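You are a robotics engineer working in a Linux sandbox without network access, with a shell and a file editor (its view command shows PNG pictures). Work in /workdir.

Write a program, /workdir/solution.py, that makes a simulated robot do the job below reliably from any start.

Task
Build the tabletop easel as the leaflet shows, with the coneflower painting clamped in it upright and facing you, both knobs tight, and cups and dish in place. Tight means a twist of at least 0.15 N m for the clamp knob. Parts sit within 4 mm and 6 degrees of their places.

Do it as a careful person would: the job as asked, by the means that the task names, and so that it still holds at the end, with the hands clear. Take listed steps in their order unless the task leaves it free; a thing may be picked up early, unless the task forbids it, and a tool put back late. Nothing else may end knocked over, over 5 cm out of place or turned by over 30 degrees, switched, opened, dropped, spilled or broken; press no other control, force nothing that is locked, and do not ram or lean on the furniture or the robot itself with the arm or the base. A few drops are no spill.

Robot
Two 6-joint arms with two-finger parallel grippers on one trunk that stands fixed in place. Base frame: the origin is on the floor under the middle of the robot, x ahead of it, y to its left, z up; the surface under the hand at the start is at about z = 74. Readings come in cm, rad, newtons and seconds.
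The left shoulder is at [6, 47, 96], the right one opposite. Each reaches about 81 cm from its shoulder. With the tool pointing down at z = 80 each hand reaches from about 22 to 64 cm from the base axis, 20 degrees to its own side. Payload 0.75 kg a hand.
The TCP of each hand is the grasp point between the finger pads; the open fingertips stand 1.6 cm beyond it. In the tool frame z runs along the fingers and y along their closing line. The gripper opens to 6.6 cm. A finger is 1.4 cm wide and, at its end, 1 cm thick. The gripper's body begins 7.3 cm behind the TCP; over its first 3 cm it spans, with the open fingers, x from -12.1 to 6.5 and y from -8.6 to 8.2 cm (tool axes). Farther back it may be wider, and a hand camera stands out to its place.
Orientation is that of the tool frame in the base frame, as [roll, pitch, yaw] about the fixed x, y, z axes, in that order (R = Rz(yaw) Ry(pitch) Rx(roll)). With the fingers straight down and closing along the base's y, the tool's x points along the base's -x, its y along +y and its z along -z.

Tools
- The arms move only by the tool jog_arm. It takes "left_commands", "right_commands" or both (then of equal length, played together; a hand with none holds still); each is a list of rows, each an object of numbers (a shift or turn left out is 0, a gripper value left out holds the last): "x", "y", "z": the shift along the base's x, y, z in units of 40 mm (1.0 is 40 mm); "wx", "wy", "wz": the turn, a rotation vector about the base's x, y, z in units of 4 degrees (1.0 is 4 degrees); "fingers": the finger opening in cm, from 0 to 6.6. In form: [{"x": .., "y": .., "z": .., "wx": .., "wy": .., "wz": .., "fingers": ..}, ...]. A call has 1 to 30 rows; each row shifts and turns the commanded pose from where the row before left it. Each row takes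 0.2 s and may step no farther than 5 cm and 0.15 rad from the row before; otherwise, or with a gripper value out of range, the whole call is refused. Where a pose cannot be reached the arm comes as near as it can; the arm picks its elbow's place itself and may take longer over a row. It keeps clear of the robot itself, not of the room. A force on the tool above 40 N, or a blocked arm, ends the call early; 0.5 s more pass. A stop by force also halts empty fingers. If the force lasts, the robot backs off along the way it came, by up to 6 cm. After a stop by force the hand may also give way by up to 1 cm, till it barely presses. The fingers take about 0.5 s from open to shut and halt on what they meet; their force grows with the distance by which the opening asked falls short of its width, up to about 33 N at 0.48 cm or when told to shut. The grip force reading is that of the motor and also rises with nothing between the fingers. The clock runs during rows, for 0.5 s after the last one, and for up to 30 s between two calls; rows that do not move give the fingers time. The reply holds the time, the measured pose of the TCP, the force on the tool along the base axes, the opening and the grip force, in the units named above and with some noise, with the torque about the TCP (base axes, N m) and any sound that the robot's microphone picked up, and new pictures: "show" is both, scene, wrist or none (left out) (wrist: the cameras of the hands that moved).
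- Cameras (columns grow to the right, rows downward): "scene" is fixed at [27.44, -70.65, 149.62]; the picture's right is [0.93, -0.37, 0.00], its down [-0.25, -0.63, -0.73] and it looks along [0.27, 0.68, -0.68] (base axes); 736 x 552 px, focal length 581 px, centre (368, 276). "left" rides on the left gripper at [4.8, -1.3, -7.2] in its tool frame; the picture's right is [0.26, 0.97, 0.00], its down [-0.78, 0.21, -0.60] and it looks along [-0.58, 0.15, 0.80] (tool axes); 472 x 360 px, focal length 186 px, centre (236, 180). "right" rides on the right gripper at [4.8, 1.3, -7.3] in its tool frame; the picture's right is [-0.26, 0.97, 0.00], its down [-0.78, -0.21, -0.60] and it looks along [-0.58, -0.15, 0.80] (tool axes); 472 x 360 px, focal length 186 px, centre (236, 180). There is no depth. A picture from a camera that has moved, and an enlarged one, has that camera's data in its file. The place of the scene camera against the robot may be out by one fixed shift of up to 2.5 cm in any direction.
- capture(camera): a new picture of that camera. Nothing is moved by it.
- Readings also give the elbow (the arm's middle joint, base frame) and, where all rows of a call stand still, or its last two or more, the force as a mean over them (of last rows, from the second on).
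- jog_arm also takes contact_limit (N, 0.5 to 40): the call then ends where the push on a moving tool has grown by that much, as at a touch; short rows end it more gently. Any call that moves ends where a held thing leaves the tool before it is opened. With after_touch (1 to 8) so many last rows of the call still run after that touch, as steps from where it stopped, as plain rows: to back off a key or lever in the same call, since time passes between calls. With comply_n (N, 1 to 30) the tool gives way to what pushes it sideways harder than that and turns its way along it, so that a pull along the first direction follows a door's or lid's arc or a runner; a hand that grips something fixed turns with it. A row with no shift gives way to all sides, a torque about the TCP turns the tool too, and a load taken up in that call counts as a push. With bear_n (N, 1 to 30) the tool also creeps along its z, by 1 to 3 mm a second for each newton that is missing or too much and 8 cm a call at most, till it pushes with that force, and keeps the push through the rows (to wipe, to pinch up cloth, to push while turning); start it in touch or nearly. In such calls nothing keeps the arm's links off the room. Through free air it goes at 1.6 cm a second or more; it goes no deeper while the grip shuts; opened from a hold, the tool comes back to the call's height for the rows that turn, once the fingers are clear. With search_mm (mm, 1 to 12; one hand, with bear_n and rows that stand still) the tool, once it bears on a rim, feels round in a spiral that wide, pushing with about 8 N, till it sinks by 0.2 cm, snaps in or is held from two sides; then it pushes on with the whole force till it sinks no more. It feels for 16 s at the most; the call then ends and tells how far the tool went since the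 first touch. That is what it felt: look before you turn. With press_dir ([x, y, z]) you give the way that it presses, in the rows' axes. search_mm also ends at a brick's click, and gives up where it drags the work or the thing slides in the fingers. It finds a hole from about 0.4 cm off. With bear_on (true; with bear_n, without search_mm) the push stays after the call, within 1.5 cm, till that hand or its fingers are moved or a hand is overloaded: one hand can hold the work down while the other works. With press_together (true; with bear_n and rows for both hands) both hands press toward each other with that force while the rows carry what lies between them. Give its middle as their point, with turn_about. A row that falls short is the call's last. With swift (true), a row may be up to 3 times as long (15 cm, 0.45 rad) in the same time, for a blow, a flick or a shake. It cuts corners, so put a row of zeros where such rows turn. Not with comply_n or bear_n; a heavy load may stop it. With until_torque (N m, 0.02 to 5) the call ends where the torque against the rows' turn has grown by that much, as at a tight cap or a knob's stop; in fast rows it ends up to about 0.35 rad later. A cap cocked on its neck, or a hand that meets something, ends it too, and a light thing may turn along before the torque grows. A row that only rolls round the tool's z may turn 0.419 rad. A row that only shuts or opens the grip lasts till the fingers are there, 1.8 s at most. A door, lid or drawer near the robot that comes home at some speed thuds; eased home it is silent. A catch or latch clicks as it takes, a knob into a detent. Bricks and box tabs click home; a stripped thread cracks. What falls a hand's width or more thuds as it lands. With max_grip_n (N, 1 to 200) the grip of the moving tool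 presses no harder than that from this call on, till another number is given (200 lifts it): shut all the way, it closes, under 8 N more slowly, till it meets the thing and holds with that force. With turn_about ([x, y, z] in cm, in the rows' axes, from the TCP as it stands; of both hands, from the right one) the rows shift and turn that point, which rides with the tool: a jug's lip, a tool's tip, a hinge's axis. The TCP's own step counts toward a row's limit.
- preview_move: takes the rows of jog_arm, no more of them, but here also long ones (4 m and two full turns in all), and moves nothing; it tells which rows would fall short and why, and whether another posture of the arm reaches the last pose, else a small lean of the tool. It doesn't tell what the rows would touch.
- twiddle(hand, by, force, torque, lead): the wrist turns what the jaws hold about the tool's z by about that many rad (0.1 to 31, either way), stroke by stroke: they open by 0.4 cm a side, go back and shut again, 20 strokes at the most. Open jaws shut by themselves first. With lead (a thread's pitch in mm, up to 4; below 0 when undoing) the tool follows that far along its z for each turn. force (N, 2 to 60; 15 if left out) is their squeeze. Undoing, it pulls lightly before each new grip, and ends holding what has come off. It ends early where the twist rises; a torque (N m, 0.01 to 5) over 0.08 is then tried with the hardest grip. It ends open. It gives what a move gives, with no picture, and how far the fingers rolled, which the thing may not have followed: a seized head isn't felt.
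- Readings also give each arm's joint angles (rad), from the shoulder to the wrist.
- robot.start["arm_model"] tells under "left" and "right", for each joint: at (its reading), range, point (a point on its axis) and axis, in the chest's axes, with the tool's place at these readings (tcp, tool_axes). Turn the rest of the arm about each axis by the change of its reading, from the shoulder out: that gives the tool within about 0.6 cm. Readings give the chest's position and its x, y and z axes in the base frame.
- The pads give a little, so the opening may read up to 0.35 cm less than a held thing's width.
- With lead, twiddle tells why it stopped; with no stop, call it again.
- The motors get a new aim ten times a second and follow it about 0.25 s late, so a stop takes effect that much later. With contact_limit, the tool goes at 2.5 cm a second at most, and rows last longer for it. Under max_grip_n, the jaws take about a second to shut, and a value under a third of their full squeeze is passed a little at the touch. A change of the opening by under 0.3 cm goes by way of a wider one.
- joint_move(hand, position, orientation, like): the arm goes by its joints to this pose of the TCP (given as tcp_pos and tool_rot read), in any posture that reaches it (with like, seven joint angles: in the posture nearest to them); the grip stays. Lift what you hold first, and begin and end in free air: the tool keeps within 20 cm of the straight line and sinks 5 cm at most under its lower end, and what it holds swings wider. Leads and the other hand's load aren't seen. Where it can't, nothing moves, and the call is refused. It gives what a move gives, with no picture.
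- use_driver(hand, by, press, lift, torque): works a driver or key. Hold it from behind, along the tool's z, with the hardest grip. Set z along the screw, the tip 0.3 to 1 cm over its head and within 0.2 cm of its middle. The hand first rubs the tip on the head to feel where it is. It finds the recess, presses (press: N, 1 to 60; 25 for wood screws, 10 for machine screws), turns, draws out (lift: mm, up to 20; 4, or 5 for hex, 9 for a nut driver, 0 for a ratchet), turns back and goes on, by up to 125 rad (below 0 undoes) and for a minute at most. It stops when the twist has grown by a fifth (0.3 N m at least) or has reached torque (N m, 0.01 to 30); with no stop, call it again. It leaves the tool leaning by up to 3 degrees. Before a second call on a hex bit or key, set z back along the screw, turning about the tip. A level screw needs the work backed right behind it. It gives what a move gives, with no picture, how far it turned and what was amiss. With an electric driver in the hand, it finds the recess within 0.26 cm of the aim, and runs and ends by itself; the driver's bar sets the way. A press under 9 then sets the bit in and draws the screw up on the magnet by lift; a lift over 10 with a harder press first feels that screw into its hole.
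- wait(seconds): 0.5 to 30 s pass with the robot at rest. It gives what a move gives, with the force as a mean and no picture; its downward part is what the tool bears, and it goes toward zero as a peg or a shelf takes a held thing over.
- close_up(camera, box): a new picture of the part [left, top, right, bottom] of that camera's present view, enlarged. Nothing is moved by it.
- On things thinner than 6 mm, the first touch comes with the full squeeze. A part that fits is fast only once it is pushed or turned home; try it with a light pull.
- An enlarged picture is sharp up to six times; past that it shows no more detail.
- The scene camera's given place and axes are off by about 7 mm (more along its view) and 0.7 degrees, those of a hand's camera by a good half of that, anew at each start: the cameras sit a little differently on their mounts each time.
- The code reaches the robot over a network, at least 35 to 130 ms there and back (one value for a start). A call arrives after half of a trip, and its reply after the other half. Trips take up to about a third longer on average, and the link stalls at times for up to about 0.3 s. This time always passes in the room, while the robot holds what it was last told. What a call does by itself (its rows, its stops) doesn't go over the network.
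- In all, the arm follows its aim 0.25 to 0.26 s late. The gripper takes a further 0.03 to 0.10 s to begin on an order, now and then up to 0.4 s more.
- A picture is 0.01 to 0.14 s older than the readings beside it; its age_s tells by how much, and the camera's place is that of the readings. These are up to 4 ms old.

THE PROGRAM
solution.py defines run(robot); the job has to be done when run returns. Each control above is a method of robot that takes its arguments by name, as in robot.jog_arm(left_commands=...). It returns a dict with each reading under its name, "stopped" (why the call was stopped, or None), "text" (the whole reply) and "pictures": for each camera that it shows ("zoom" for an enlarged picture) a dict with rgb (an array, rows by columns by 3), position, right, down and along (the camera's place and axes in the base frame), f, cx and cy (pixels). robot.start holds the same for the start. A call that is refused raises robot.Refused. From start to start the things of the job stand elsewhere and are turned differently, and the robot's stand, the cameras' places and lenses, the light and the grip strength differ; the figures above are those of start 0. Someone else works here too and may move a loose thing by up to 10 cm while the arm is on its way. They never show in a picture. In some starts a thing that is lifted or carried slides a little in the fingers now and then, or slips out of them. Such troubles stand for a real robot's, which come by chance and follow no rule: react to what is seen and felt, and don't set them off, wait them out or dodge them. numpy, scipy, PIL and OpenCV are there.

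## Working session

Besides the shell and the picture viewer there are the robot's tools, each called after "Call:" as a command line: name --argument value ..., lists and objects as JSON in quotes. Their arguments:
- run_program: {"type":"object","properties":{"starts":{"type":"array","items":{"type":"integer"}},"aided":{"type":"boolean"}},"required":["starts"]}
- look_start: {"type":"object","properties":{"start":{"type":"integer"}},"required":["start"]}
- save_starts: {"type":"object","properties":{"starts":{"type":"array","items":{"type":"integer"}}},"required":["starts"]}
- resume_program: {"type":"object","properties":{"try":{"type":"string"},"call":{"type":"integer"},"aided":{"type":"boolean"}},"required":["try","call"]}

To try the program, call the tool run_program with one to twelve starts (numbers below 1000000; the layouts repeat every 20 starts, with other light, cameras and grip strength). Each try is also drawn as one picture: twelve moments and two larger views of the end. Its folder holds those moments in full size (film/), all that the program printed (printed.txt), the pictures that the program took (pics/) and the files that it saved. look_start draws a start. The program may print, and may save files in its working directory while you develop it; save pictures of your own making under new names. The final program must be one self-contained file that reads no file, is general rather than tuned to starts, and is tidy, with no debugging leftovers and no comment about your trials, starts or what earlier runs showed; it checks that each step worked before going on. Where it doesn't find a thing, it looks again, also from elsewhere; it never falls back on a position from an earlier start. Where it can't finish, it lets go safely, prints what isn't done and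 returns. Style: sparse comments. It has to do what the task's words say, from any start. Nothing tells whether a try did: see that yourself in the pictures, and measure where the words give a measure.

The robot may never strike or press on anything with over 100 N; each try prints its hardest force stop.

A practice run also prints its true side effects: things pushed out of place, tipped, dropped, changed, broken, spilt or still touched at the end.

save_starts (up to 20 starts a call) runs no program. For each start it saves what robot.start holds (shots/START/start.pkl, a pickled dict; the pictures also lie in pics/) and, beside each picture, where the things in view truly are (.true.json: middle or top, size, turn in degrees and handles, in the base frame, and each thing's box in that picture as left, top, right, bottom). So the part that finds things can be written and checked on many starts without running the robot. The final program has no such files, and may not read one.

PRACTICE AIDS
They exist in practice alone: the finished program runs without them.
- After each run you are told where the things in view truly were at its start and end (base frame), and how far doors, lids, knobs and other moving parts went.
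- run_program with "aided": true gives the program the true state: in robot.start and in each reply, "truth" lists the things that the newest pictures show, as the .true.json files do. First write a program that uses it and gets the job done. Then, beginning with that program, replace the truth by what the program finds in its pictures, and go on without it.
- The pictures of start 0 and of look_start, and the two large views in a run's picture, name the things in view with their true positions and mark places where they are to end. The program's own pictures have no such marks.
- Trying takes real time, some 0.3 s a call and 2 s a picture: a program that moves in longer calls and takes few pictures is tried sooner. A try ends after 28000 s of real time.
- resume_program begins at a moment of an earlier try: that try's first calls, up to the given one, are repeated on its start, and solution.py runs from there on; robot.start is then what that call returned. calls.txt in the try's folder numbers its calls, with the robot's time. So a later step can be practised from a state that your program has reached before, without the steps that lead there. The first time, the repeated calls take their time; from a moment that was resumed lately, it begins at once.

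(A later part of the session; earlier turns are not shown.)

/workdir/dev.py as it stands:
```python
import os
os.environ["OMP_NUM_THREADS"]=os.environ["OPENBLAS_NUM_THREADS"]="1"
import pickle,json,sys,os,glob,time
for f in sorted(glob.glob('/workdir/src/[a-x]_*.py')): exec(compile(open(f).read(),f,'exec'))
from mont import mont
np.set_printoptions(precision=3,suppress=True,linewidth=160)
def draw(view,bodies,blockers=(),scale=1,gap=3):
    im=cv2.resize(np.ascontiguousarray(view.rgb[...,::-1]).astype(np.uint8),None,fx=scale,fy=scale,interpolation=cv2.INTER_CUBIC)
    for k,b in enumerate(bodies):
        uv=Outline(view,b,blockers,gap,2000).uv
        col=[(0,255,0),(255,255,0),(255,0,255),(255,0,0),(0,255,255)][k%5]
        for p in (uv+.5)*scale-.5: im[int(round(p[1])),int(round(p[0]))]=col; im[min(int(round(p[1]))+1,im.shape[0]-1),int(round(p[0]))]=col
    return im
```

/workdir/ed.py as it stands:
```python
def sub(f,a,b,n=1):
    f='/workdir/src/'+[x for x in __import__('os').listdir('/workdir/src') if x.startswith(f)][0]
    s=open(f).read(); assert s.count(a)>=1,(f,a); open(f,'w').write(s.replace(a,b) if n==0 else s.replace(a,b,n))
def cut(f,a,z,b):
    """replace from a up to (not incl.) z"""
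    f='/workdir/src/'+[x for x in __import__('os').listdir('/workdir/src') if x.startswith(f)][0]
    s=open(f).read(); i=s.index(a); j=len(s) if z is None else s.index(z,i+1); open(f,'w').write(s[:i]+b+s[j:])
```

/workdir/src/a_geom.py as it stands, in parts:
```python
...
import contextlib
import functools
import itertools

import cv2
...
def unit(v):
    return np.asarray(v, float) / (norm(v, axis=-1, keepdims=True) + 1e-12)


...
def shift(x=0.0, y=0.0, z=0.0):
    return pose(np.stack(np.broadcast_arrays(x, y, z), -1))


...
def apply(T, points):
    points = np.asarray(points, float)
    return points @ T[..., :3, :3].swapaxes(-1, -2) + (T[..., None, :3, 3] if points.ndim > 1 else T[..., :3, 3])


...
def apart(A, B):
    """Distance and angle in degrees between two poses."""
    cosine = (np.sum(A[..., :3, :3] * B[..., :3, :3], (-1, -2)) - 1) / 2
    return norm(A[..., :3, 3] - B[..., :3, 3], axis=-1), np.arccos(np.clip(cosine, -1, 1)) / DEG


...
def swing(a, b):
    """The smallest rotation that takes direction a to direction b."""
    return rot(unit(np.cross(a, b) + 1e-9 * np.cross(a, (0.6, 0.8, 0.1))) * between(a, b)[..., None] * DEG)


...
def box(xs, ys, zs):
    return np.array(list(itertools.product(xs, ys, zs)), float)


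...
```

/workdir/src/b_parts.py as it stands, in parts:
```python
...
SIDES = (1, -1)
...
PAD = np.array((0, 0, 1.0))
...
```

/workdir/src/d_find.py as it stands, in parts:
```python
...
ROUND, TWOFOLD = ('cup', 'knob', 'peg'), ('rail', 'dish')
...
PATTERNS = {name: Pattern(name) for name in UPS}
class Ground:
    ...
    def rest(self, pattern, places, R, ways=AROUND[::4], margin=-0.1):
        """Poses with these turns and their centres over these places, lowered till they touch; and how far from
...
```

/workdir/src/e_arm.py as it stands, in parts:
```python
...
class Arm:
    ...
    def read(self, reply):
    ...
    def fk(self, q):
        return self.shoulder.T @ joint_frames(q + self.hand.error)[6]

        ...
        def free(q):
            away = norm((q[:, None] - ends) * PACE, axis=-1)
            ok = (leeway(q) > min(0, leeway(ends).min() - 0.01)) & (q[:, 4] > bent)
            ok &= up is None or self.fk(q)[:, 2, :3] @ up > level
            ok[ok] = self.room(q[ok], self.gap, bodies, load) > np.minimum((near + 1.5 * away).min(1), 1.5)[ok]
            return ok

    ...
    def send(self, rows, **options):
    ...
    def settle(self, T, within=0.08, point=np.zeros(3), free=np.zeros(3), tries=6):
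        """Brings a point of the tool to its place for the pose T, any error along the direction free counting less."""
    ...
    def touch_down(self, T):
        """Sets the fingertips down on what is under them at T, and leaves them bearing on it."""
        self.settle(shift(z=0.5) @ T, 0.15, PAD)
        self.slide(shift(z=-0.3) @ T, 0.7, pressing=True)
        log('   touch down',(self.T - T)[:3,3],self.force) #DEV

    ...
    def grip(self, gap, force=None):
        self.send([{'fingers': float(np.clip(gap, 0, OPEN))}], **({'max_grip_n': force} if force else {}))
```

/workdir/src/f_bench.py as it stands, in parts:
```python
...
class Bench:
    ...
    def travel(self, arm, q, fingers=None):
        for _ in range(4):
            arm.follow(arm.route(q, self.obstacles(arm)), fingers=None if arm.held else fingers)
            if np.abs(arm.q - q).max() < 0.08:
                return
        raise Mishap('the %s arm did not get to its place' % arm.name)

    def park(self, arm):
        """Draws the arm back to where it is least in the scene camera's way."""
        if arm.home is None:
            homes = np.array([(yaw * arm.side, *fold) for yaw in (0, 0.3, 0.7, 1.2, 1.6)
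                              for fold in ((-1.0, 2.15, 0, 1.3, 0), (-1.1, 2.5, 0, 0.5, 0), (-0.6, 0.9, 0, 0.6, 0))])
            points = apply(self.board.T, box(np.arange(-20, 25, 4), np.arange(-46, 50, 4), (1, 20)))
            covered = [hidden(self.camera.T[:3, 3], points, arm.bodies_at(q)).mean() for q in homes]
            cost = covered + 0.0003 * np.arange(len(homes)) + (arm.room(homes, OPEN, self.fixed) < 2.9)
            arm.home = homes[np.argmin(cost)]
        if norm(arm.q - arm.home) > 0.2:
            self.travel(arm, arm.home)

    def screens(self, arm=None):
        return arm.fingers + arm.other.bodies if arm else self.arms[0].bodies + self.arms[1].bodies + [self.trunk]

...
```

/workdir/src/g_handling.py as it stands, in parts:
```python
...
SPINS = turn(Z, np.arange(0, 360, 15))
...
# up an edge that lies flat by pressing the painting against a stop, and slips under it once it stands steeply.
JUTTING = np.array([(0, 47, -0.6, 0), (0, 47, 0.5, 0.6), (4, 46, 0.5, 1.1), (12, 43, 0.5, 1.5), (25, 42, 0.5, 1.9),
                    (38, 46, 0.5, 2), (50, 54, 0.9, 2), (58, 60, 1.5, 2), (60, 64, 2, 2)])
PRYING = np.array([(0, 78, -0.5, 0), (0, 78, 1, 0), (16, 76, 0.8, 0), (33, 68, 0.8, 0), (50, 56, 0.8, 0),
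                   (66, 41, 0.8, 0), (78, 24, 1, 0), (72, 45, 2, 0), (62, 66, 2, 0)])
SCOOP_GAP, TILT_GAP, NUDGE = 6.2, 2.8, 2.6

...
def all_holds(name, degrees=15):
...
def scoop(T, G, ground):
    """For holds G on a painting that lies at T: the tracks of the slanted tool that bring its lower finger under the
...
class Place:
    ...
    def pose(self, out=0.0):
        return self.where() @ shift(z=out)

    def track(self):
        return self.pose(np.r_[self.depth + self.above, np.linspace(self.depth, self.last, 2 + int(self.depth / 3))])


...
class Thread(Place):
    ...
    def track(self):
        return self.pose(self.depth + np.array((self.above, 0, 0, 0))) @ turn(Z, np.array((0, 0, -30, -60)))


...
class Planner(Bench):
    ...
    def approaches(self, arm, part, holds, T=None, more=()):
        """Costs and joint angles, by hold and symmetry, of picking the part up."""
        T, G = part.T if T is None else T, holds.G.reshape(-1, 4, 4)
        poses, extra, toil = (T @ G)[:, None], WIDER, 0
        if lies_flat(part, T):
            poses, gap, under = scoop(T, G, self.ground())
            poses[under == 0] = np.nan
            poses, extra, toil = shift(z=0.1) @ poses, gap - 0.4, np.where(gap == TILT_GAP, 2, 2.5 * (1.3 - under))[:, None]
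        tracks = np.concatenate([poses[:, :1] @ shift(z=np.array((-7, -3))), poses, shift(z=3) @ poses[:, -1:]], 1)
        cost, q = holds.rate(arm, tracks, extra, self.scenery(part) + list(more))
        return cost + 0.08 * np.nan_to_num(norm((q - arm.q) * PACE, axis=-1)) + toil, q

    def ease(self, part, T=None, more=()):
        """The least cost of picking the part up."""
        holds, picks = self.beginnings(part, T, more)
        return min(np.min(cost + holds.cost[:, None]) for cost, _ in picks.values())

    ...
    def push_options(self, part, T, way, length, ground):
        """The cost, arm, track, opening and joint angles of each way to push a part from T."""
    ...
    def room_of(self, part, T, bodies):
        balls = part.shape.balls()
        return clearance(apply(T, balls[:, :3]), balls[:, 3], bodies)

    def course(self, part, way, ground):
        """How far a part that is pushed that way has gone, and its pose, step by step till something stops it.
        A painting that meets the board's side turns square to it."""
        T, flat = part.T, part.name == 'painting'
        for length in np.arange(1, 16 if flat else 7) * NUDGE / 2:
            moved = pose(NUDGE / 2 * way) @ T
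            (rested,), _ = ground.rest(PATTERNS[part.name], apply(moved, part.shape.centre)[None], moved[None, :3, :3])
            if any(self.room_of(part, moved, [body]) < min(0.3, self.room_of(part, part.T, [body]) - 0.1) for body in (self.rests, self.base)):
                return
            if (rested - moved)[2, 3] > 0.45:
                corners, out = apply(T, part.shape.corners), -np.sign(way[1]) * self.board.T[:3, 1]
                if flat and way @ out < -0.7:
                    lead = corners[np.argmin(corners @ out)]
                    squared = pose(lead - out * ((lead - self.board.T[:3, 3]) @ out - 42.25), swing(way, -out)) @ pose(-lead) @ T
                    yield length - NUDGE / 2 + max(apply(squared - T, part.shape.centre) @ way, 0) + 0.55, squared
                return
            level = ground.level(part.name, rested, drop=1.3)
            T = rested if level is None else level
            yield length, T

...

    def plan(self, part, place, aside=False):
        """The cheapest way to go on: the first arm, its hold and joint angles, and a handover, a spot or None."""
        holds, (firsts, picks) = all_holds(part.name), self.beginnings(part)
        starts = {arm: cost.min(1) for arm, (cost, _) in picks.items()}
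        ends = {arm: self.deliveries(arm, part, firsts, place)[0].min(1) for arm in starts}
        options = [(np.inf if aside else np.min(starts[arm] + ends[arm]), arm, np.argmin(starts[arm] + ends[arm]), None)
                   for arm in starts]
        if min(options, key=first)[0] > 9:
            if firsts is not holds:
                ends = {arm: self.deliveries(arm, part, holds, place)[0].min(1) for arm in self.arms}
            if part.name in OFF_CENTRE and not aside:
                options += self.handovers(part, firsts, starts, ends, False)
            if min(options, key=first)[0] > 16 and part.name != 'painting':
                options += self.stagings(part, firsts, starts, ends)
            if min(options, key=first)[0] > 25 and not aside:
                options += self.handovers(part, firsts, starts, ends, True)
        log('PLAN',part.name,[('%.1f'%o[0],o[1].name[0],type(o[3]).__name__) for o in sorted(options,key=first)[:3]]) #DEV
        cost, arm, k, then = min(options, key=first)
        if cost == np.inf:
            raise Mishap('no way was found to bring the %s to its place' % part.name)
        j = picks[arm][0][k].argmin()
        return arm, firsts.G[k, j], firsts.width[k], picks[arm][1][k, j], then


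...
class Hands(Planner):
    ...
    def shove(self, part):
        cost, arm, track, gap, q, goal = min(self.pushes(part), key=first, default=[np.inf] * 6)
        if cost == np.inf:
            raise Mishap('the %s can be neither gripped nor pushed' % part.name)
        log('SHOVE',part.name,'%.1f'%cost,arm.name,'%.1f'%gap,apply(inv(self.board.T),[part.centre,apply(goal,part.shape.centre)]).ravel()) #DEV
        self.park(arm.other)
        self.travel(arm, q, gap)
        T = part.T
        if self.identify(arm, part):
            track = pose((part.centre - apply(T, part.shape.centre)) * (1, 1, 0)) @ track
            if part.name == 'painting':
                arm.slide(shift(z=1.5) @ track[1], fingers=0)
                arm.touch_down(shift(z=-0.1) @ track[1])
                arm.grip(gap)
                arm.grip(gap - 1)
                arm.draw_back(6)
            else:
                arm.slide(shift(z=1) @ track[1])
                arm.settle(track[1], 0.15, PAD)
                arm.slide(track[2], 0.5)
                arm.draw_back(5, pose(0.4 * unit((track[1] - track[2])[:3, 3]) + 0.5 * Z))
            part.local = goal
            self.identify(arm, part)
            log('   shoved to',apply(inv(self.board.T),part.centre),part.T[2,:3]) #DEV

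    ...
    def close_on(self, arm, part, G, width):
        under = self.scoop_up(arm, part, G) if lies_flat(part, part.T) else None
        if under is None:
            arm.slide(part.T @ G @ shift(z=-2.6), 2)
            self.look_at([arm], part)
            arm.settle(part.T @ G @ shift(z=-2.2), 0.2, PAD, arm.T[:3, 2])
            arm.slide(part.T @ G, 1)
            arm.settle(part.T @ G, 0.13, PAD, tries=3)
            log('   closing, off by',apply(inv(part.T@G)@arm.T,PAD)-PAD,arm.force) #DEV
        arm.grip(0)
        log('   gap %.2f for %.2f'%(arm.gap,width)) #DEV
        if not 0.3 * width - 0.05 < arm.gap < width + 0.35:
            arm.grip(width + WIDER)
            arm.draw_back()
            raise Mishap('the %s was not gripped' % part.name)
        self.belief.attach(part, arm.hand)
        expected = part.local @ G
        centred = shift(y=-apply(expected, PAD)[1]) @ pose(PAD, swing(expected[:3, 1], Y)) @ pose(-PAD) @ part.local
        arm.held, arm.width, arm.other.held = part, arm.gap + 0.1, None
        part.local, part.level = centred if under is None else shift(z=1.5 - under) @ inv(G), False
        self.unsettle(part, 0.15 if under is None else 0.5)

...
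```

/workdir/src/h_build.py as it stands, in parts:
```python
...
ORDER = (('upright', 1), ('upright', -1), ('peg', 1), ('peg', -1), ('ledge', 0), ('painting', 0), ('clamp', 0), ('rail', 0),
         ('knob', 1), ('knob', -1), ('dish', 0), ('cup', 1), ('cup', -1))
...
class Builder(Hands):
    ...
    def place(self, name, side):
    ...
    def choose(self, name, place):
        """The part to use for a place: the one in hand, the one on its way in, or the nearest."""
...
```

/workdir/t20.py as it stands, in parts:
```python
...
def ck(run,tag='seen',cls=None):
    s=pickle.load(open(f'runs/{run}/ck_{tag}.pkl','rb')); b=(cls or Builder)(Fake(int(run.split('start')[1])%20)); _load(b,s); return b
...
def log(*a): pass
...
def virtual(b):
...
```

```bash
cd /workdir; rm -rf runs/024_*/d runs/024_*/pics runs/025_*/pics; cp -r src bak/src_1745; cat t29.py; cat t20.py; cat off.py; cat mock.py
```

```text
exec(open("t20.py").read().split("if __name__")[0])
def sketch(b,p,k):
    im=np.full((400,500,3),255,np.uint8); W=inv(b.board.T)
    f=lambda P:(np.c_[(62-apply(W,P)[:,1]),(20-apply(W,P)[:,0])]*10).astype(np.int32)
    for body,col in [(b.board,(150,200,230)),(b.rests,(40,90,140))]+[(q,(0,150,0)) for q in b.parts if q is not p]:
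        for s in body.shape.solids: cv2.fillConvexPoly(im,cv2.convexHull(f(apply(body.T,s.corners))),col)
    cv2.polylines(im,[cv2.convexHull(f(p.corners))],True,(0,0,255),1); cv2.putText(im,str(k),(5,20),0,.7,(0,0,0)); return im
ims=[]
for run in sys.argv[1:]:
    b=ck(run); virtual(b); p=b.kit[3]; print(run,'board',b.board.T[:2,3],apply(inv(b.board.T),p.centre),'tilt %.1f'%between(p.T[:3,0],-Z),'ease',b.ease(p))
    ims.append(sketch(b,p,run))
    print('  ',sorted([(round(o[0]),o[1].name[0],(o[-1]-p.T)[:2,3].round(0).tolist()) for o in b.pushes(p) if o[0]<99])[:8])
    try: b.free(p); print('ease',b.ease(p))
    except Mishap as e: print('FAIL',e)
while len(ims)%3: ims.append(ims[0]*0)
cv2.imwrite('v/a.png',np.vstack([np.hstack(ims[i:i+3]) for i in range(0,len(ims),3)]))
exec(open("off.py").read())
def ck(run,tag='seen',cls=None):
    s=pickle.load(open(f'runs/{run}/ck_{tag}.pkl','rb')); b=(cls or Builder)(Fake(int(run.split('start')[1])%20)); _load(b,s); return b
_log=log
def log(*a): pass
def why(b,p,pl):
    h=all_holds(p.name)
    return ' '.join('%s pick %d goal %d'%(a.name,np.isfinite(b.approaches(a,p,h)[0].min(1)).sum(),np.isfinite(b.deliveries(a,p,h,pl)[0].min(1)).sum()) for a in b.arms)
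def virtual(b):
    def pick(arm,p,G,w,q): arm.held=p; arm.width=w; p.parent=arm.hand; p.local=inv(G); print(arm.name[0],end='')
    def down(arm,p,s): arm.held=None; p.parent=None; p.local=s.T; print('_'+p.name[:3],end=' ')
    def over(arm,p,G,w,*a): arm.held=None; print('>',end=''); pick(arm.other,p,G,w,0)
    def shove(p):
        o=min(b.pushes(p),key=first,default=[np.inf])
        if o[0]==np.inf: raise Mishap('no push for '+p.name)
        print('[push %s %.0f %s]'%(p.name,o[0],(o[-1]-p.T)[:2,3].round(0)),end=''); p.local=o[-1]
    b.pick,b.set_down,b.hand_over,b.shove,b.inspect=pick,down,over,shove,lambda p:0; b.gauge_easel=lambda:True; b.deepen=lambda a,p:0; b.take_stock=lambda *a:0
def play(b):
    t=time.time(); virtual(b); b.base.local=b.board.T@shift(-5.65,0,0); b.base.placed=True
    try: b.make_room()
    except Mishap as e: print('\n  FAIL room',e)
    for name,side in ORDER:
        pl=b.place(name,side); p=b.choose(name,pl); print(' ',name[:3],end=':')
        try: b.free(p); b.fetch(p,pl)
        except Mishap as e: print('\n  FAIL',name,side,p.centre.round(1),'up',p.T[2,:3].round(2),why(b,p,pl),e)
        p.parent=None; p.local=pl.pose(); p.placed=True; b.arms[0].held=b.arms[1].held=None
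    print(' %.0fs'%(time.time()-t))
if __name__=='__main__':
    for run in sys.argv[1:]:
        b=ck(run); print('==',run,b.board.T[:2,3],[p.name for p in b.kit if not p.found]); play(b)
exec(open("dev.py").read()); exec(open("fake.py").read().split("\n",1)[1])
OFFLINE=True
exec(open('/workdir/devtail.py').read())
def loadview(run,n,b=None,after=True):
    d=pickle.load(open(f'{run}/d/{n}.pkl','rb'))
    if b is None: b=Bench(Fake(int(run.split('start')[-1])%20))
    st=d['state']
    if after and os.path.exists(f'{run}/d/{n}.after'):
        a=pickle.load(open(f'{run}/d/{n}.after','rb'))
        a['P']=st['P']; st=a
    _load(b,st)
    p=dict(d['meta'],rgb=cv2.imread(f'{run}/d/{n}.png')[...,::-1].copy())
    arm={'left':b.arms[0],'right':b.arms[1]}.get(d['cam'])
    v=View(p,arm.camera if arm else b.camera,arm.fingers+arm.other.bodies if arm else b.arms[0].bodies+b.arms[1].bodies+[b.trunk])
    v.cam=d['cam']; v.truth=d['truth']
    return b,v
def calls(run): return sorted(int(f.split('/')[-1][:-4]) for f in glob.glob(run+'/d/*.pkl'))
TN={'easel base':'base','easel upright':'upright','easel ledge':'ledge','stop peg':'peg','water cup':'cup','coneflower painting':'painting','top clamp':'clamp','head rail':'rail','porcelain dish':'dish','clamp knob':'knob','tabletop easel leaflet':'leaflet'}
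# kinematic smoke test: perfect tracking, stubbed vision
exec(open("t20.py").read().split("if __name__")[0])
log=_log
def checkpoint(*a): pass
class Mock:
    class Refused(Exception): pass
    truth=None
    def __init__(s,b):
        s.b=b; s.start=b.robot.start; s.t=0; s.want=0; s.fail=None
        s.cmd={a.name:joint_frames(a.aim)[6] for a in b.arms}; s.q={a.name:a.q.copy() for a in b.arms}; s.gap={a.name:a.gap for a in b.arms}; s.tw=0
    def jog_arm(s,**k):
        out={'stopped':None,'text':''}; _CALLS[0]+=1
        for a in s.b.arms:
            rows=k.get(a.name+'_commands')
            if rows:
                assert len(rows)<=30
                for r in rows:
                    assert np.all(np.isfinite(list(r.values())))
                    assert norm([r.get(c,0) for c in 'xyz'])*4<=5 and norm([r.get('w'+c,0) for c in 'xyz'])*4*DEG<=.15
                    s.t+=.2
                    if 'fingers' in r: s.gap[a.name]=r['fingers'] if r['fingers']>0 else (a.width-.1 if a.held else s.want)
                s.t+=.6
                if any(len(r)>1 for r in rows):
                    q=a.aim-sag(a.aim); s.q[a.name]=s.q[a.name]+np.sign(q-s.q[a.name])*np.maximum(np.abs(q-s.q[a.name])-PLAY,0)
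            q=s.q[a.name]; T=a.root@joint_frames(q)[6]
            out.update({a.name+'_tcp_pos':T[:3,3],a.name+'_tool_rot':Rotation.from_matrix(T[:3,:3]).as_euler('xyz'),a.name+'_joint angles':np.insert(q*a.signs,2,0),a.name+'_finger_gap':s.gap[a.name],a.name+'_force':[0,0,0],a.name+'_wrist_torque':[0,0,0]})
        out['time_s']=_CALLS[1]=s.t
        return out
class V:
    def __init__(s,c): s.camera=c; s.call=0
def fit(belief,views,bodies,blockers,least=0.45): return 0.9,100
def matches(views,body,blockers): return np.full(80,.9)
def mock(run,tag='seen'):
    b=ck(run,tag); m=Mock(b); b.robot=m
    for a in b.arms: a.robot=m
    b.crop=lambda arm,*a:V(arm.camera if arm else b.camera)
    def seek(parts,views,last=None):
        for p in parts: p.found=True
    b.seek=seek
    b.adopt=lambda p,poses,views:setattr(p,'found',True) or True
    co=b.close_on
    def close_on(arm,p,G,w):
        m.want=w-.1; co(arm,p,G,w); m.want=0
        if p.name=='painting' and arm.other.gap>1: p.local=shift(z=.3)@p.local
    b.close_on=close_on
    st=b.stroke
    def stroke(arm,track,knob,gripping):
        m.want=2.6; t=st(arm,track,knob,gripping); m.want=0
        s=min(b.short(knob,b.place('knob',sd)) for sd in SIDES)
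        if gripping and s>0: knob.local=knob.local@shift(z=-min(s+1e-3,.034))
        return .6 if gripping and s<=0 else .2
    b.stroke=stroke
    pk=b.poke
    def poke(peg,place): pk(peg,place); peg.local=inv(b.base.T)@place.pose()
    b.poke=poke
    b.get_bearings=lambda:None
    return b
if __name__=='__main__':
    for run in sys.argv[1:]:
        b=mock(run); t=time.time(); print(b.build()); 
        for peg in b.placed('peg'): b.poke(peg,b.place('peg',peg.side))
        for p in b.kit[1:]: print(p.name,b.review(p,b.place(p.name,p.side)))
        b.recover(); b.hunt(); b.withdraw(); print('cpu',time.time()-t,'sim',b.robot.t)
```

```bash
cd /workdir; cat src/c_vision.py
```

```text
# ---------------------------------------------------------------- fitting shapes to pictures

SLACK = spread(0.015, 0.1)


def stated_pose(picture):
    u, _, vt = np.linalg.svd(np.array([picture['right'], picture['down'], picture['along']], float).T)
    return pose(picture['position'], u @ vt)


class View:
    """A picture, the body that its camera rides on and the bodies of the robot that may be in the way."""

    def __init__(self, picture, camera, screens=()):
        self.camera, self.source, self.screens, self.f = camera, camera, list(screens), picture['f']
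        self.c = np.array([picture['cx'], picture['cy']]) - 0.5
        self.rgb = np.asarray(picture['rgb'], np.float32)
        self.size = np.array(self.rgb.shape[1::-1])
        self.tones, self.maps = {}, {}

    def tone(self, stride=1):
        if stride not in self.tones:
            self.tones[stride] = cv2.GaussianBlur(16 * np.sqrt(self.rgb + 4), (0, 0), 0.6 * stride)
        return self.tones[stride]

    def freeze(self):
        """Keeps the picture usable after the arms have moved."""
        self.camera = Body('camera', local=self.camera.T)
        self.screens = [Body(b.name, b.shape, b.T) for b in self.screens]
        return self

    def pixels(self, local):
        return self.f * local[..., :2] / np.maximum(local[..., 2:], 0.1) + self.c

    def project(self, points):
        return self.pixels(apply(inv(self.camera.T), points))

    def within(self, uv, margin=2):
        return np.all((uv > margin) & (uv < self.size - 1 - margin), -1)

    def rays(self, uv):
        flat = (np.asarray(uv, float) - self.c) / self.f
        return np.concatenate([flat, np.ones_like(flat[..., :1])], -1) @ self.camera.T[:3, :3].T

    def on_level(self, uv, z):
        eye, rays = self.camera.T[:3, 3], self.rays(uv)
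        return eye + rays * (z - eye[2]) / np.minimum(rays[..., 2:], -1e-3)

    def sample(self, image, uv):
        flat = np.asarray(uv, np.float32).reshape(-1, 2)
        padded = np.vstack([flat, np.zeros((1024 - len(flat) % 1024, 2), np.float32)]).reshape(-1, 1024, 2)
        values = cv2.remap(image, padded, None, cv2.INTER_LINEAR, borderMode=cv2.BORDER_REPLICATE)
        return values.reshape(-1, *image.shape[2:])[:len(flat)].reshape(*uv.shape[:-1], *image.shape[2:])

    def crossings(self, uv, normal, reach, stride):
        """Offsets, in strides, and strengths of the picture's edges along each normal."""
        steps, normal = np.arange(-reach - 2, reach + 3), normal * stride
        lines = uv[:, None] + steps[:, None] * normal[:, None]
        side = (normal[:, ::-1] * (1, -1))[:, None]
        strips = self.sample(self.tone(stride), np.array([lines + k * side for k in (-2, -1, 0, 1, 2)]))
        mean = strips.mean(0)
        slope = norm(mean[:, 2:] - mean[:, :-2], axis=-1) / 2
        askew = norm(strips[3, :, 1:-1] - strips[1, :, 1:-1], axis=-1) / 2
        a, b, c = slope[:, :-2], slope[:, 1:-1], slope[:, 2:]
        peak = (b > a) & (b >= c) & (askew[:, 1:-1] < 0.5 * b + 1.5) & self.within(lines[:, 2:-2], 1)
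        strength = np.where(peak, b ** 2 / (b ** 2 + 5.0 ** 2) * (1 + 0.1 * np.log1p(b)) / 1.4, 0)
        where = steps[2:-2] + 0.5 * (a - c) / np.minimum(a - 2 * b + c, -1e-6) * peak
        best = np.argsort(-strength, axis=1)[:, :3 + reach // 3]
        return np.take_along_axis(where, best, 1), np.take_along_axis(strength, best, 1)

    def edge_maps(self, level):
        """For each of eight directions, the edges with that normal, in a picture shrunk 2 ** level times."""
        if level not in self.maps:
            if level:
                layers = [cv2.resize(m, None, fx=0.5, fy=0.5, interpolation=cv2.INTER_AREA) for m in self.edge_maps(level - 1)[0]]
            else:
                dx, dy = (cv2.Sobel(self.tone(), -1, *d) / 8 for d in ((1, 0), (0, 1)))
                xx, xy, yy = (cv2.GaussianBlur(cv2.transform(a * b, np.ones((1, 3))), (0, 0), 0.8)
                              for a, b in ((dx, dx), (dx, dy), (dy, dy)))
                power = np.hypot(xx - yy, 2 * xy) + np.float32(1e-6)
                cos, sin, strength = (xx - yy) / power, 2 * xy / power, power / (power + 16)
                layers = [0.5 + float(np.cos(a) / 2) * cos + float(np.sin(a) / 2) * sin for a in np.arange(8) * np.pi / 4]
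                layers = [(255 * strength * (m * m * m) ** 2).astype(np.uint8) for m in layers]
            cross = cv2.getStructuringElement(cv2.MORPH_CROSS, (3, 3))
            layers = np.array([cv2.dilate(m, cross) for m in layers])
            soft = np.array([cv2.GaussianBlur(m, (0, 0), 0.8) for m in layers], np.int16)
            self.maps[level] = layers, soft - (soft.sum(0) // 13).astype(np.int16)
        return self.maps[level]

    def edge_score(self, uv, normal, level):
        maps = self.edge_maps(level)[1]
        bins = np.rint(np.arctan2(normal[..., 1], normal[..., 0]) * 8 / np.pi).astype(int) % 8
        at = ((uv + 0.5) / 2 ** level).astype(int)
        u, v = np.clip(at[..., 0], 0, maps.shape[2] - 1), np.clip(at[..., 1], 0, maps.shape[1] - 1)
        return maps[bins, v, u] * ((u == at[..., 0]) & (v == at[..., 1])) / 255


class Outline:
    """The edge points of a body that a view shows."""

    def __init__(self, view, body, blockers, gap=5, most=260):
        self.view, self.body = view, body
        shape, T = body.shape, inv(view.camera.T) @ body.T
        sight = shape.P - inv(T)[:3, 3]
        local = apply(T, shape.P)
        rim = np.sum(sight * shape.n1, 1) * np.sum(sight * shape.n2, 1) < 0
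        self.index = np.flatnonzero((local[:, 2] > 1) & view.within(view.pixels(local)) & (rim | ~shape.soft))
        if len(self.index):
            self.update()
            gap = max(gap, 0.012 * view.f * shape.radius / np.median(self.depth))
            cells = np.c_[self.uv // gap, np.arctan2(*self.normal.T) % np.pi // 0.8, self.depth // 1.5].astype(int)
            index = self.index[np.unique(cells @ (1, 1000, 10 ** 6, 10 ** 7), return_index=True)[1]]
            others = [b for b in blockers if b is not body]
            index = index[~hidden(view.camera.T[:3, 3], apply(body.T, shape.P[index]), view.screens + [body] + others)]
            self.index = RANDOM.permutation(index)[:most]
        self.update()
        blur = shape.blur * view.f / self.depth
        self.stride = int(np.clip(np.median(blur), 1, 4)) if len(blur) and shape.rough else 1
        self.blur = blur / self.stride

    def update(self):
        """Pixels, normals, and how the pixels move with a twist about the body's centre."""
        shape, view = self.body.shape, self.view
        T, P = inv(view.camera.T) @ self.body.T, shape.P[self.index]
        local = apply(T, P)
        self.uv, self.depth = view.pixels(local), local[:, 2]
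        by_point = (T[:2, :3] - (local[:, :2] / local[:, 2:])[:, :, None] * T[2, :3]) * (view.f / self.depth)[:, None, None]
        self.normal = unit(np.einsum('nij,nj->ni', by_point, shape.along[self.index])[:, ::-1] * (1, -1))
        self.rates = np.concatenate([by_point, np.cross((P - shape.centre)[:, None], by_point)], 2)

    def links(self, belief):
        return belief.rates(self.body, self.view.camera, self.body.T @ pose(self.body.shape.centre))


def fit(belief, views, bodies, blockers, least=0.45):
    """Moves all that is uncertain until the bodies' edges lie on those in the pictures, or else leaves it be.
    Returns the share of edge points that match, and their number."""
    def outlines():
        found = [Outline(v, b, blockers) for v in views for b in bodies]
        return [o for o in found if len(o.index) > 3]

    saved, sets, results = belief.save(), outlines(), []
    if not sets:
        return 0.0, 0
    leap, leaps, wander = coarse_step(belief, sets)
    for drift in (leap, 0 * leap) if leaps > 1.5 else (leap,):
        belief.move(drift)
        fitted = sets
        for reach in (7, 4, 2) if wander > 1.5 else (4, 2):
            fitted = (outlines() or fitted) if wander > 4 and reach != 4 and drift.any() else fitted
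            step, share, P = fine_step(belief, fitted, drift, reach)
            belief.move(step)
            drift = drift + step
        belief.P = (P + P.T) / 2
        odds = drift @ np.linalg.solve(saved[0] + 1e-10 * np.eye(len(P)), drift)
        results.append((share - 0.003 * odds, share, sum(len(o.index) for o in fitted), belief.save()))
        belief.restore(saved)
    _, share, count, best = max(results, key=first)
    if share >= least:
        belief.restore(best)
    return share, count


def fine_step(belief, sets, drift, reach):
    """The step that best lays the edge points on the edges within reach pixels; the share that match; the covariance."""
    for o in sets:
        o.update()
    P, B = belief.P, np.array([o.links(belief) for o in sets])
    owner = np.concatenate([np.full(len(o.index), k) for k, o in enumerate(sets)])
    starts = np.flatnonzero(np.diff(owner, prepend=-1))
    J = np.vstack([np.einsum('ni,nij->nj', o.normal, o.rates) / o.stride for o in sets])
    where, strength = map(np.vstack, zip(*(o.view.crossings(o.uv, o.normal, reach, o.stride) for o in sets)))
    noise = np.concatenate([1 + o.blur ** 2 for o in sets])
    used = np.flatnonzero(np.abs(B).max((0, 1)) > 0)
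    B, twist = B[:, :, used], np.zeros((len(sets), 6))
    for width in np.geomspace(reach / 2, max(reach / 4, 0.6), 6):
        error = where - np.sum(J * twist[owner], 1, keepdims=True)
        pull = strength * np.exp(-0.5 * (error / width) ** 2)
        aim = (pull * where).sum(1) / (pull.sum(1) + 1e-9)
        weighted = J * (pull.sum(1) / (pull.sum(1) + 0.15) / (noise + width ** 2) / 2)[:, None]
        own = np.add.reduceat(weighted[:, :, None] * J[:, None], starts)
        ease = inv(np.eye(6) + own @ SLACK)
        own, pulls = ease @ own, ease @ np.add.reduceat(weighted * aim[:, None], starts)[..., None]
        info = (B.swapaxes(1, 2) @ own @ B).sum(0)
        gain = P[:, used] @ inv(np.eye(len(used)) + info @ P[np.ix_(used, used)])
        step = gain @ ((B.swapaxes(1, 2) @ pulls).sum(0)[:, 0] + info @ drift[used]) - drift
        twist = B @ step[used]
        twist = twist + (pulls - own @ twist[..., None])[..., 0] @ SLACK
    share = np.mean((np.minimum(strength * 2, 1) * np.exp(-0.5 * error ** 2 / noise[:, None])).max(1))
    return step, share, P - gain @ info @ P[used]


def matches(views, body, blockers):
    """For each edge point of the body that the views show, how well the picture bears it out."""
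    found = [np.zeros(0)]
    for o in (Outline(view, body, blockers, 2.5, 900) for view in views):
        if len(o.index):
            where, strength = o.view.crossings(o.uv, o.normal, 2, o.stride)
            found.append((np.minimum(strength * 1.6, 1) * np.exp(-0.5 * where ** 2 / (0.6 + o.blur[:, None] ** 2))).max(1))
    return np.concatenate(found)


def coarse_step(belief, sets):
    """A random search for the likely step that best lays the edges on the pictures' own.
    Also returns by how many pixels it moves them, and by how many they might have been off."""
    root = np.linalg.cholesky(belief.P + 1e-10 * np.eye(len(belief.P)))
    thin = max(sum(len(o.index) for o in sets) // 300, 1)
    rates = [o.rates[::thin] @ (o.links(belief) @ root) for o in sets]
    flat = np.concatenate(rates).reshape(-1, len(root))
    _, spans, ways = np.linalg.svd(flat.T @ flat / len(flat), hermitian=True)
    wander, ways = np.sqrt(spans.sum()), ways[spans > 0.4]
    rates, best = [(r @ ways.T).astype(np.float32) for r in rates], np.zeros((1, len(ways)))
    for scale in (1.3, 0.8, 0.45, 0.25, 0.12, 0.06):
        if wander * scale < 2 or not len(ways):
            break
        level = int(np.clip(np.log2(wander * scale / 3), 0, 3))
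        tries = np.vstack([best, best[RANDOM.integers(len(best), size=500)] + scale * RANDOM.normal(size=(500, len(ways)))])
        score = sum(o.view.edge_score(o.uv[::thin] + np.tensordot(tries, r, (1, 2)), o.normal[::thin], level).sum(1)
                    for o, r in zip(sets, rates)) * 2 / len(flat)
        best = tries[np.argsort(0.002 * np.sum(tries ** 2, 1) - score)[:10]]
    return root @ ways.T @ best[0], np.sqrt(2 * np.mean((flat @ ways.T @ best[0]) ** 2)), wander
```

```bash
cd /workdir; cat > t22.py <<'EOF'
from ed import *
sub('f',"self.arms[0].bodies + self.arms[1].bodies + [self.trunk]","self.arms[0].bodies + self.arms[1].bodies")
sub('f',"(-0.6, 0.9, 0, 0.6, 0))])","(-0.45, 0.9, 0, 0.6, 0))])")
sub('f',"""            if np.abs(arm.q - q).max() < 0.08:
                return""","""            cm, degrees = apart(arm.T, arm.fk(q))
            if np.abs(arm.q - q).max() < 0.08 or cm < 1.5 and degrees < 5 and np.abs(arm.q - q).max() < 0.4:
                return""")
sub('f',"if norm(arm.q - arm.home) > 0.2:","if apart(arm.T, arm.fk(arm.home))[0] > 3 or norm(arm.q - arm.home) > 0.8:")
cut('g',"JUTTING = np.array","PRYING = ","""JUTTING = np.array([(0, 32, -0.6, 0), (0, 32, 0.5, 0.9), (4, 29, 0.5, 1.1), (12, 25, 0.5, 1.3), (25, 28, 0.6, 1.5),
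                    (38, 40, 0.6, 1.6), (48, 52, 0.9, 1.6), (54, 60, 1.5, 1.6), (56, 66, 2, 1.6)])
""")
sub('g',"SCOOP_GAP, TILT_GAP, NUDGE = 6.2, 2.8, 2.6","SCOOP_GAP, TILT_GAP, NUDGE = 6.2, 3.6, 2.6")
sub('g',"arm.gap < width + 0.35:","arm.gap < width + (0.35 if under is None else 0.7):")
sub('g',"""                arm.touch_down(shift(z=-0.1) @ track[1])
                arm.grip(gap)
                arm.grip(gap - 1)
""","""                arm.settle(shift(z=0.5) @ track[1], 0.15, PAD)
                arm.settle(shift(z=0.06) @ track[1], 0.07, PAD)
                log('   hover',(arm.T-track[1])[:3,3],arm.force) #DEV
                arm.send([{'fingers': float(opening)} for opening in np.r_[np.linspace(1, gap, int(2 * gap)), gap, gap - 1]])
""")
EOF
python t22.py; sed -i 's/+\[b.trunk\])/)/' off.py; python t29.py 025_start8 025_start28 025_start18 025_start38 025_start19 025_start39 025_start1 025_start14 025_start17
```

```text
025_start8 board [44.9 -1.1] [ 2.5  44.05 -0.08] tilt 5.7 ease inf
   [(12, 'l', [1.0, 2.0]), (12, 'l', [1.0, 2.0]), (13, 'l', [0.0, 1.0]), (13, 'l', [1.0, 2.0]), (13, 'l', [1.0, 2.0]), (13, 'l', [1.0, 2.0])]
[push painting 12 [1. 2.]][push painting 12 [1. 2.]][push painting 11 [0. 1.]][push painting 11 [0. 1.]][push painting 7 [-2.  1.]]ease 5.049911644129373
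025_start28 board [46.3  0.3] [ 2.52 44.08 -0.05] tilt 5.6 ease inf
   [(12, 'l', [1.0, 2.0]), (12, 'l', [1.0, 2.0]), (13, 'l', [0.0, 1.0]), (13, 'l', [1.0, 2.0]), (13, 'l', [1.0, 2.0]), (13, 'l', [1.0, 2.0])]
[push painting 12 [1. 2.]][push painting 12 [1. 2.]][push painting 11 [0. 1.]][push painting 11 [0. 1.]][push painting 7 [-3.  0.]]ease 5.048611043971499
025_start18 board [46.3  8.7] [ 4.72 45.98 -0.06] tilt 4.8 ease inf
   [(12, 'l', [0.0, 1.0]), (12, 'l', [0.0, 3.0]), (12, 'l', [0.0, 3.0]), (12, 'l', [0.0, 3.0])]
[push painting 12 [0. 3.]][push painting 11 [0. 3.]][push painting 7 [-1. -2.]]ease 5.1229051108103905
025_start38 board [46.3  9.4] [ 4.65 45.94  0.09] tilt 5.0 ease inf
   [(12, 'l', [0.0, 1.0]), (12, 'l', [0.0, 3.0]), (12, 'l', [0.0, 3.0]), (12, 'l', [0.0, 3.0])]
[push painting 12 [0. 3.]][push painting 11 [0. 3.]][push painting 7 [-1. -2.]]ease 5.230147107885056
025_start19 board [47.   8.7] [ 2.43 46.91 -0.43] tilt 6.0 ease inf
   [(7, 'l', [-0.0, 1.0]), (12, 'l', [-0.0, 3.0])]
[push painting 7 [-0.  1.]]ease 4.763489743959521
025_start39 board [47.7  9.4] [ 2.24 46.9  -0.14] tilt 6.0 ease inf
   [(7, 'l', [-0.0, 1.0]), (12, 'l', [-0.0, 3.0])]
[push painting 7 [-0.  1.]]ease 4.694211169617497
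025_start1 board [49.8 -6. ] [10.62 29.27  0.27] tilt 0.4 ease inf
   [(22, 'l', [-0.0, 1.0]), (23, 'l', [-1.0, 2.0]), (24, 'l', [-1.0, 2.0]), (25, 'l', [-1.0, 2.0]), (25, 'l', [-1.0, 2.0]), (26, 'l', [-1.0, 2.0]), (27, 'l', [-1.0, 2.0]), (28, 'l', [-1.0, 2.0])]
[push painting 22 [-0.  1.]][push painting 22 [-0.  1.]][push painting 22 [-0.  1.]][push painting 21 [-0.  1.]][push painting 20 [-0.  1.]][push painting 19 [-0.  1.]][push painting 19 [-0.  1.]][push painting 18 [-0.  1.]][push painting 17 [-0.  1.]][push painting 17 [-0.  1.]][push painting 16 [-0.  1.]][push painting 15 [-0.  1.]][push painting 15 [-0.  1.]][push painting 14 [-0.  1.]][push painting 13 [-0.  1.]]ease inf
025_start14 board [47.   0.3] [ 5.15 43.18  0.08] tilt 6.6 ease inf
   []
FAIL no push for painting
025_start17 board [44.2  3.8] [-0.51 42.86  0.27] tilt 5.6 ease inf
   [(9, 'l', [2.0, -2.0]), (9, 'l', [2.0, -2.0]), (10, 'l', [2.0, -2.0]), (12, 'l', [2.0, -2.0])]
[push painting 9 [ 2. -2.]]ease 5.740898239966965
```

View /workdir/v/a.png

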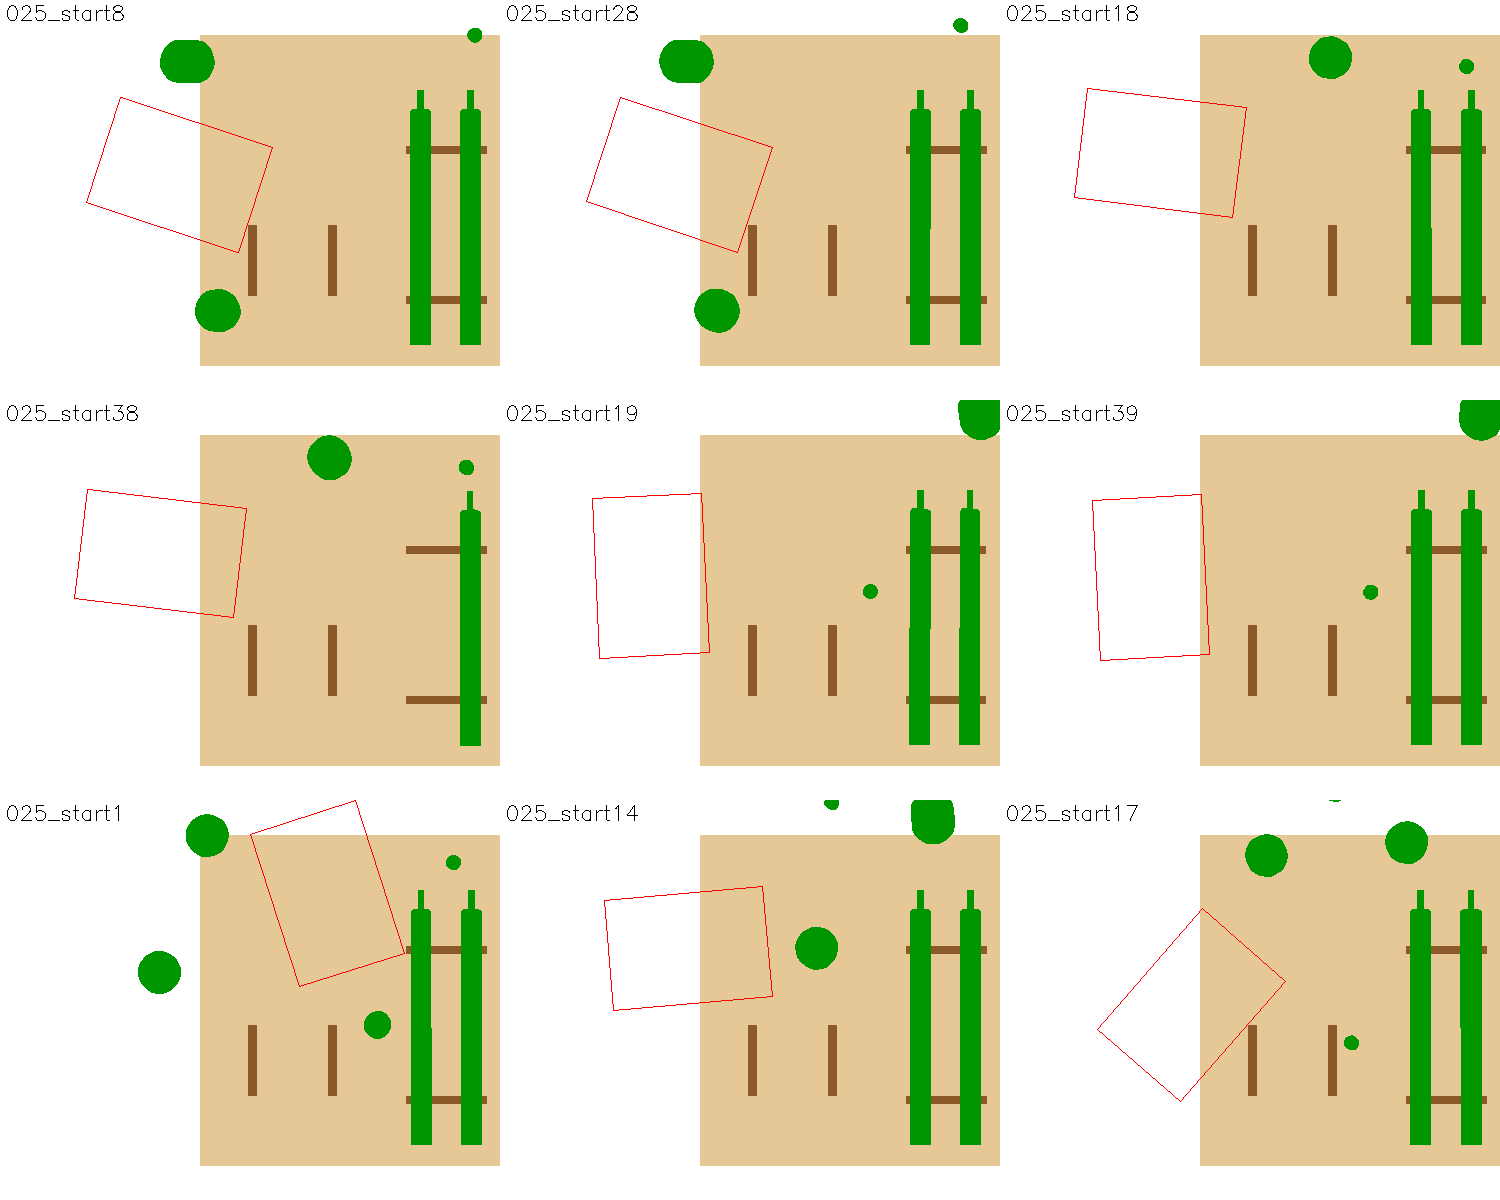

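```bash
cd /workdir; cat > t22.py <<'EOF'
from ed import *
sub('a',"import functools\n","import functools\nimport heapq\n")
cut('g',"    def course(self","    def plan(self",'''    def pushed(self, part, T, way, ground):
        """The length of a short push that way from T and the part's pose after it; None if something stops it.
        A painting that meets the board's side turns square to it."""
        moved = pose(NUDGE * way) @ T
        (rested,), _ = ground.rest(PATTERNS[part.name], apply(moved, part.shape.centre)[None], moved[None, :3, :3])
        if any(self.room_of(part, moved, [body]) < min(0.3, self.room_of(part, T, [body]) - 0.1) for body in (self.rests, self.base)):
            return None
        if (rested - moved)[2, 3] < 0.45:
            level = ground.level(part.name, rested, drop=1.3)
            return NUDGE, rested if level is None else level
        corners, out = apply(T, part.shape.corners), -np.sign(way[1]) * self.board.T[:3, 1]
        if part.name == 'painting' and way @ out < -0.7:
            lead = corners[np.argmin(corners @ out)]
            squared = pose(lead - out * ((lead - self.board.T[:3, 3]) @ out - 42.25), swing(way, -out)) @ pose(-lead) @ T
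            return max(apply(squared - T, part.shape.centre) @ way, 0) + 0.55, squared

    def bumps(self, part, T):
        return self.room_of(part, T, [p for p in self.parts if p not in (part, self.base) and not p.placed]) < 0.2

    def pushes(self, part):
        """Options for pushing a part towards where it can be picked up: cost, arm, track, opening, angles, pose after it."""
        ground, havens = self.ground(), apply(self.board.T, box((0,), (-24, 24), (0,)))
        axes = [unit(a * (1, 1, 0)) for a in part.T[:3, :3].T if abs(a[2]) < 0.5]

        def away(T):
            return norm((apply(T, part.shape.centre) - havens)[:, :2], axis=1).min()

        for way in [s * axis for axis in ((self.board.T @ SPINS[:12:3])[:, :3, 0] if part.name in ROUND + ('dish',) else axes)
                    for s in SIDES]:
            T, toil = part.T, 0
            for length in np.arange(1, 7) * NUDGE:
                step = self.pushed(part, T, way, ground)
                if step is None:
                    break
                T, toil = step[1], toil + 0.13 + self.bumps(part, step[1])
                options = list(self.push_options(part, part.T, way, length, ground))
                worth = min(30 + away(T) if away(T) < away(part.T) - 0.5 else np.inf, self.ease(part, T)) if options else 0
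                for cost, *option in options:
                    yield cost + worth + toil, *option, T

    def nudges(self, part):
        """The like for the painting: the first push on the cheapest way to where a finger gets under it."""
        ground, G, count = self.ground(), all_holds(part.name).G[:, 0], itertools.count(1)
        ways = [s * unit(axis * (1, 1, 0)) for axis in part.T[:3, 1:3].T for s in SIDES]
        queue, seen = [(0, 0, False, [(None, 0, part.T)])], set()
        while queue and len(seen) < 400:
            cost, _, arrived, path = heapq.heappop(queue)
            way, length, T = path[-1]
            if arrived:
                leg = [step for step in path[1:3] if step[0] is path[1][0]]
                options = list(self.push_options(part, part.T, leg[0][0], sum(step[1] for step in leg), ground))
                if not options:
                    leg, options = leg[:1], list(self.push_options(part, part.T, *leg[0][:2], ground))
                return [(cost + option[0], *option[1:], leg[-1][2]) for option in options]
            key = (*np.rint(apply(T - part.T, part.shape.centre) @ np.transpose(ways[::2]) / NUDGE), length < NUDGE)
            if key in seen or way is not None and not any(self.push_options(part, path[-2][2], way, length, ground)):
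                continue
            seen.add(key)
            if way is not None and ground.level(part.name, T, 1.2) is not None and scoop(T, G, ground)[2].any():
                heapq.heappush(queue, (cost + min(self.ease(part, T), 1000), next(count), True, path))
            for onward in ways:
                step = self.pushed(part, T, onward, ground)
                if step:
                    on_board = np.max(42 - np.abs(apply(inv(self.board.T) @ step[1], part.shape.corners)[:, 1]))
                    toil = 0.6 + (onward is not way) + 1.5 * self.bumps(part, step[1]) + 2 * (on_board < 2)
                    heapq.heappush(queue, (cost + toil, next(count), False, path + [(onward, *step)]))
        return []

''')
sub('g',"heapq.heappush(queue, (cost + min(self.ease(part, T), 1000), next(count), True, path))","""ease = self.ease(part, T)
                if ease < np.inf:
                    heapq.heappush(queue, (cost + ease, next(count), True, path))""")
sub('g',"SCOOP_GAP, TILT_GAP, NUDGE = 6.2, 3.6, 2.6","SCOOP_GAP, TILT_GAP, NUDGE = 6.2, 3.6, 1.3")
sub('g',"""        cost, arm, track, gap, q, goal = min(self.pushes(part), key=first, default=[np.inf] * 6)""","""        options = (self.nudges if part.name == 'painting' else self.pushes)(part)
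        cost, arm, track, gap, q, goal = min(options, key=first, default=[np.inf] * 6)""")
sub('g',"poses, extra, toil = shift(z=0.1) @ poses, gap - 0.4, np.where(gap == TILT_GAP, 2, 2.5 * (1.3 - under))[:, None]",
"""toil = np.where(gap == TILT_GAP, 2 + 20 * (poses[:, 0, 2, 2] < -0.9), 2.5 * (1.3 - under))[:, None]
            poses, extra = shift(z=0.1) @ poses, gap - 0.4""")
EOF
python t22.py; sed -i 's/o=min(b.pushes(p)/o=min((b.nudges if p.name=="painting" else b.pushes)(p)/' t20.py
cat > t29.py <<'EOF'
exec(open("t20.py").read().split("if __name__")[0])
for run in sys.argv[1:]:
    b=ck(run); virtual(b); p=b.kit[3]; t=time.time()
    b.base.local=b.board.T@shift(-5.65,0,0); b.base.placed=True
    for name,side in ORDER[:5]:
        pl=b.place(name,side); q=b.choose(name,pl); q.parent=None; q.local=pl.pose(); q.placed=True; q.side=side
    print(run,apply(inv(b.board.T),p.centre),end='')
    try: b.free(p); print('ease %.1f'%b.ease(p),apply(inv(b.board.T),p.centre),'%.0fs'%(time.time()-t))
    except Mishap as e: print('FAIL',e,'%.0fs'%(time.time()-t))
EOF
python t29.py 025_start8 025_start18 025_start38 025_start19 025_start39 025_start1 025_start21 025_start14 024_start34 025_start17 024_start37 | sed 's/push painting //g'
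```

```text
025_start8 [ 2.5  44.05 -0.08]FAIL no push for painting 33s
025_start18 [ 4.72 45.98 -0.06]FAIL no push for painting 29s
025_start38 [ 4.65 45.94  0.09]FAIL no push for painting 28s
025_start19 [ 2.43 46.91 -0.43]FAIL no push for painting 30s
025_start39 [ 2.24 46.9  -0.14]FAIL no push for painting 30s
025_start1 [10.62 29.27  0.27]FAIL no push for painting 28s
025_start21 [10.67 29.23  0.19]FAIL no push for painting 29s
025_start14 [ 5.15 43.18  0.08]FAIL no push for painting 27s
024_start34 [ 5.17 43.22 -0.01]FAIL no push for painting 29s
025_start17 [-0.51 42.86  0.27][10 [ 2. -2.]]ease 5.7 [ 1.45 41.15  0.2 ] 5s
024_start37 [-0.52 42.84  0.28][10 [ 2. -2.]]ease 5.8 [ 1.44 41.13  0.2 ] 5s
```

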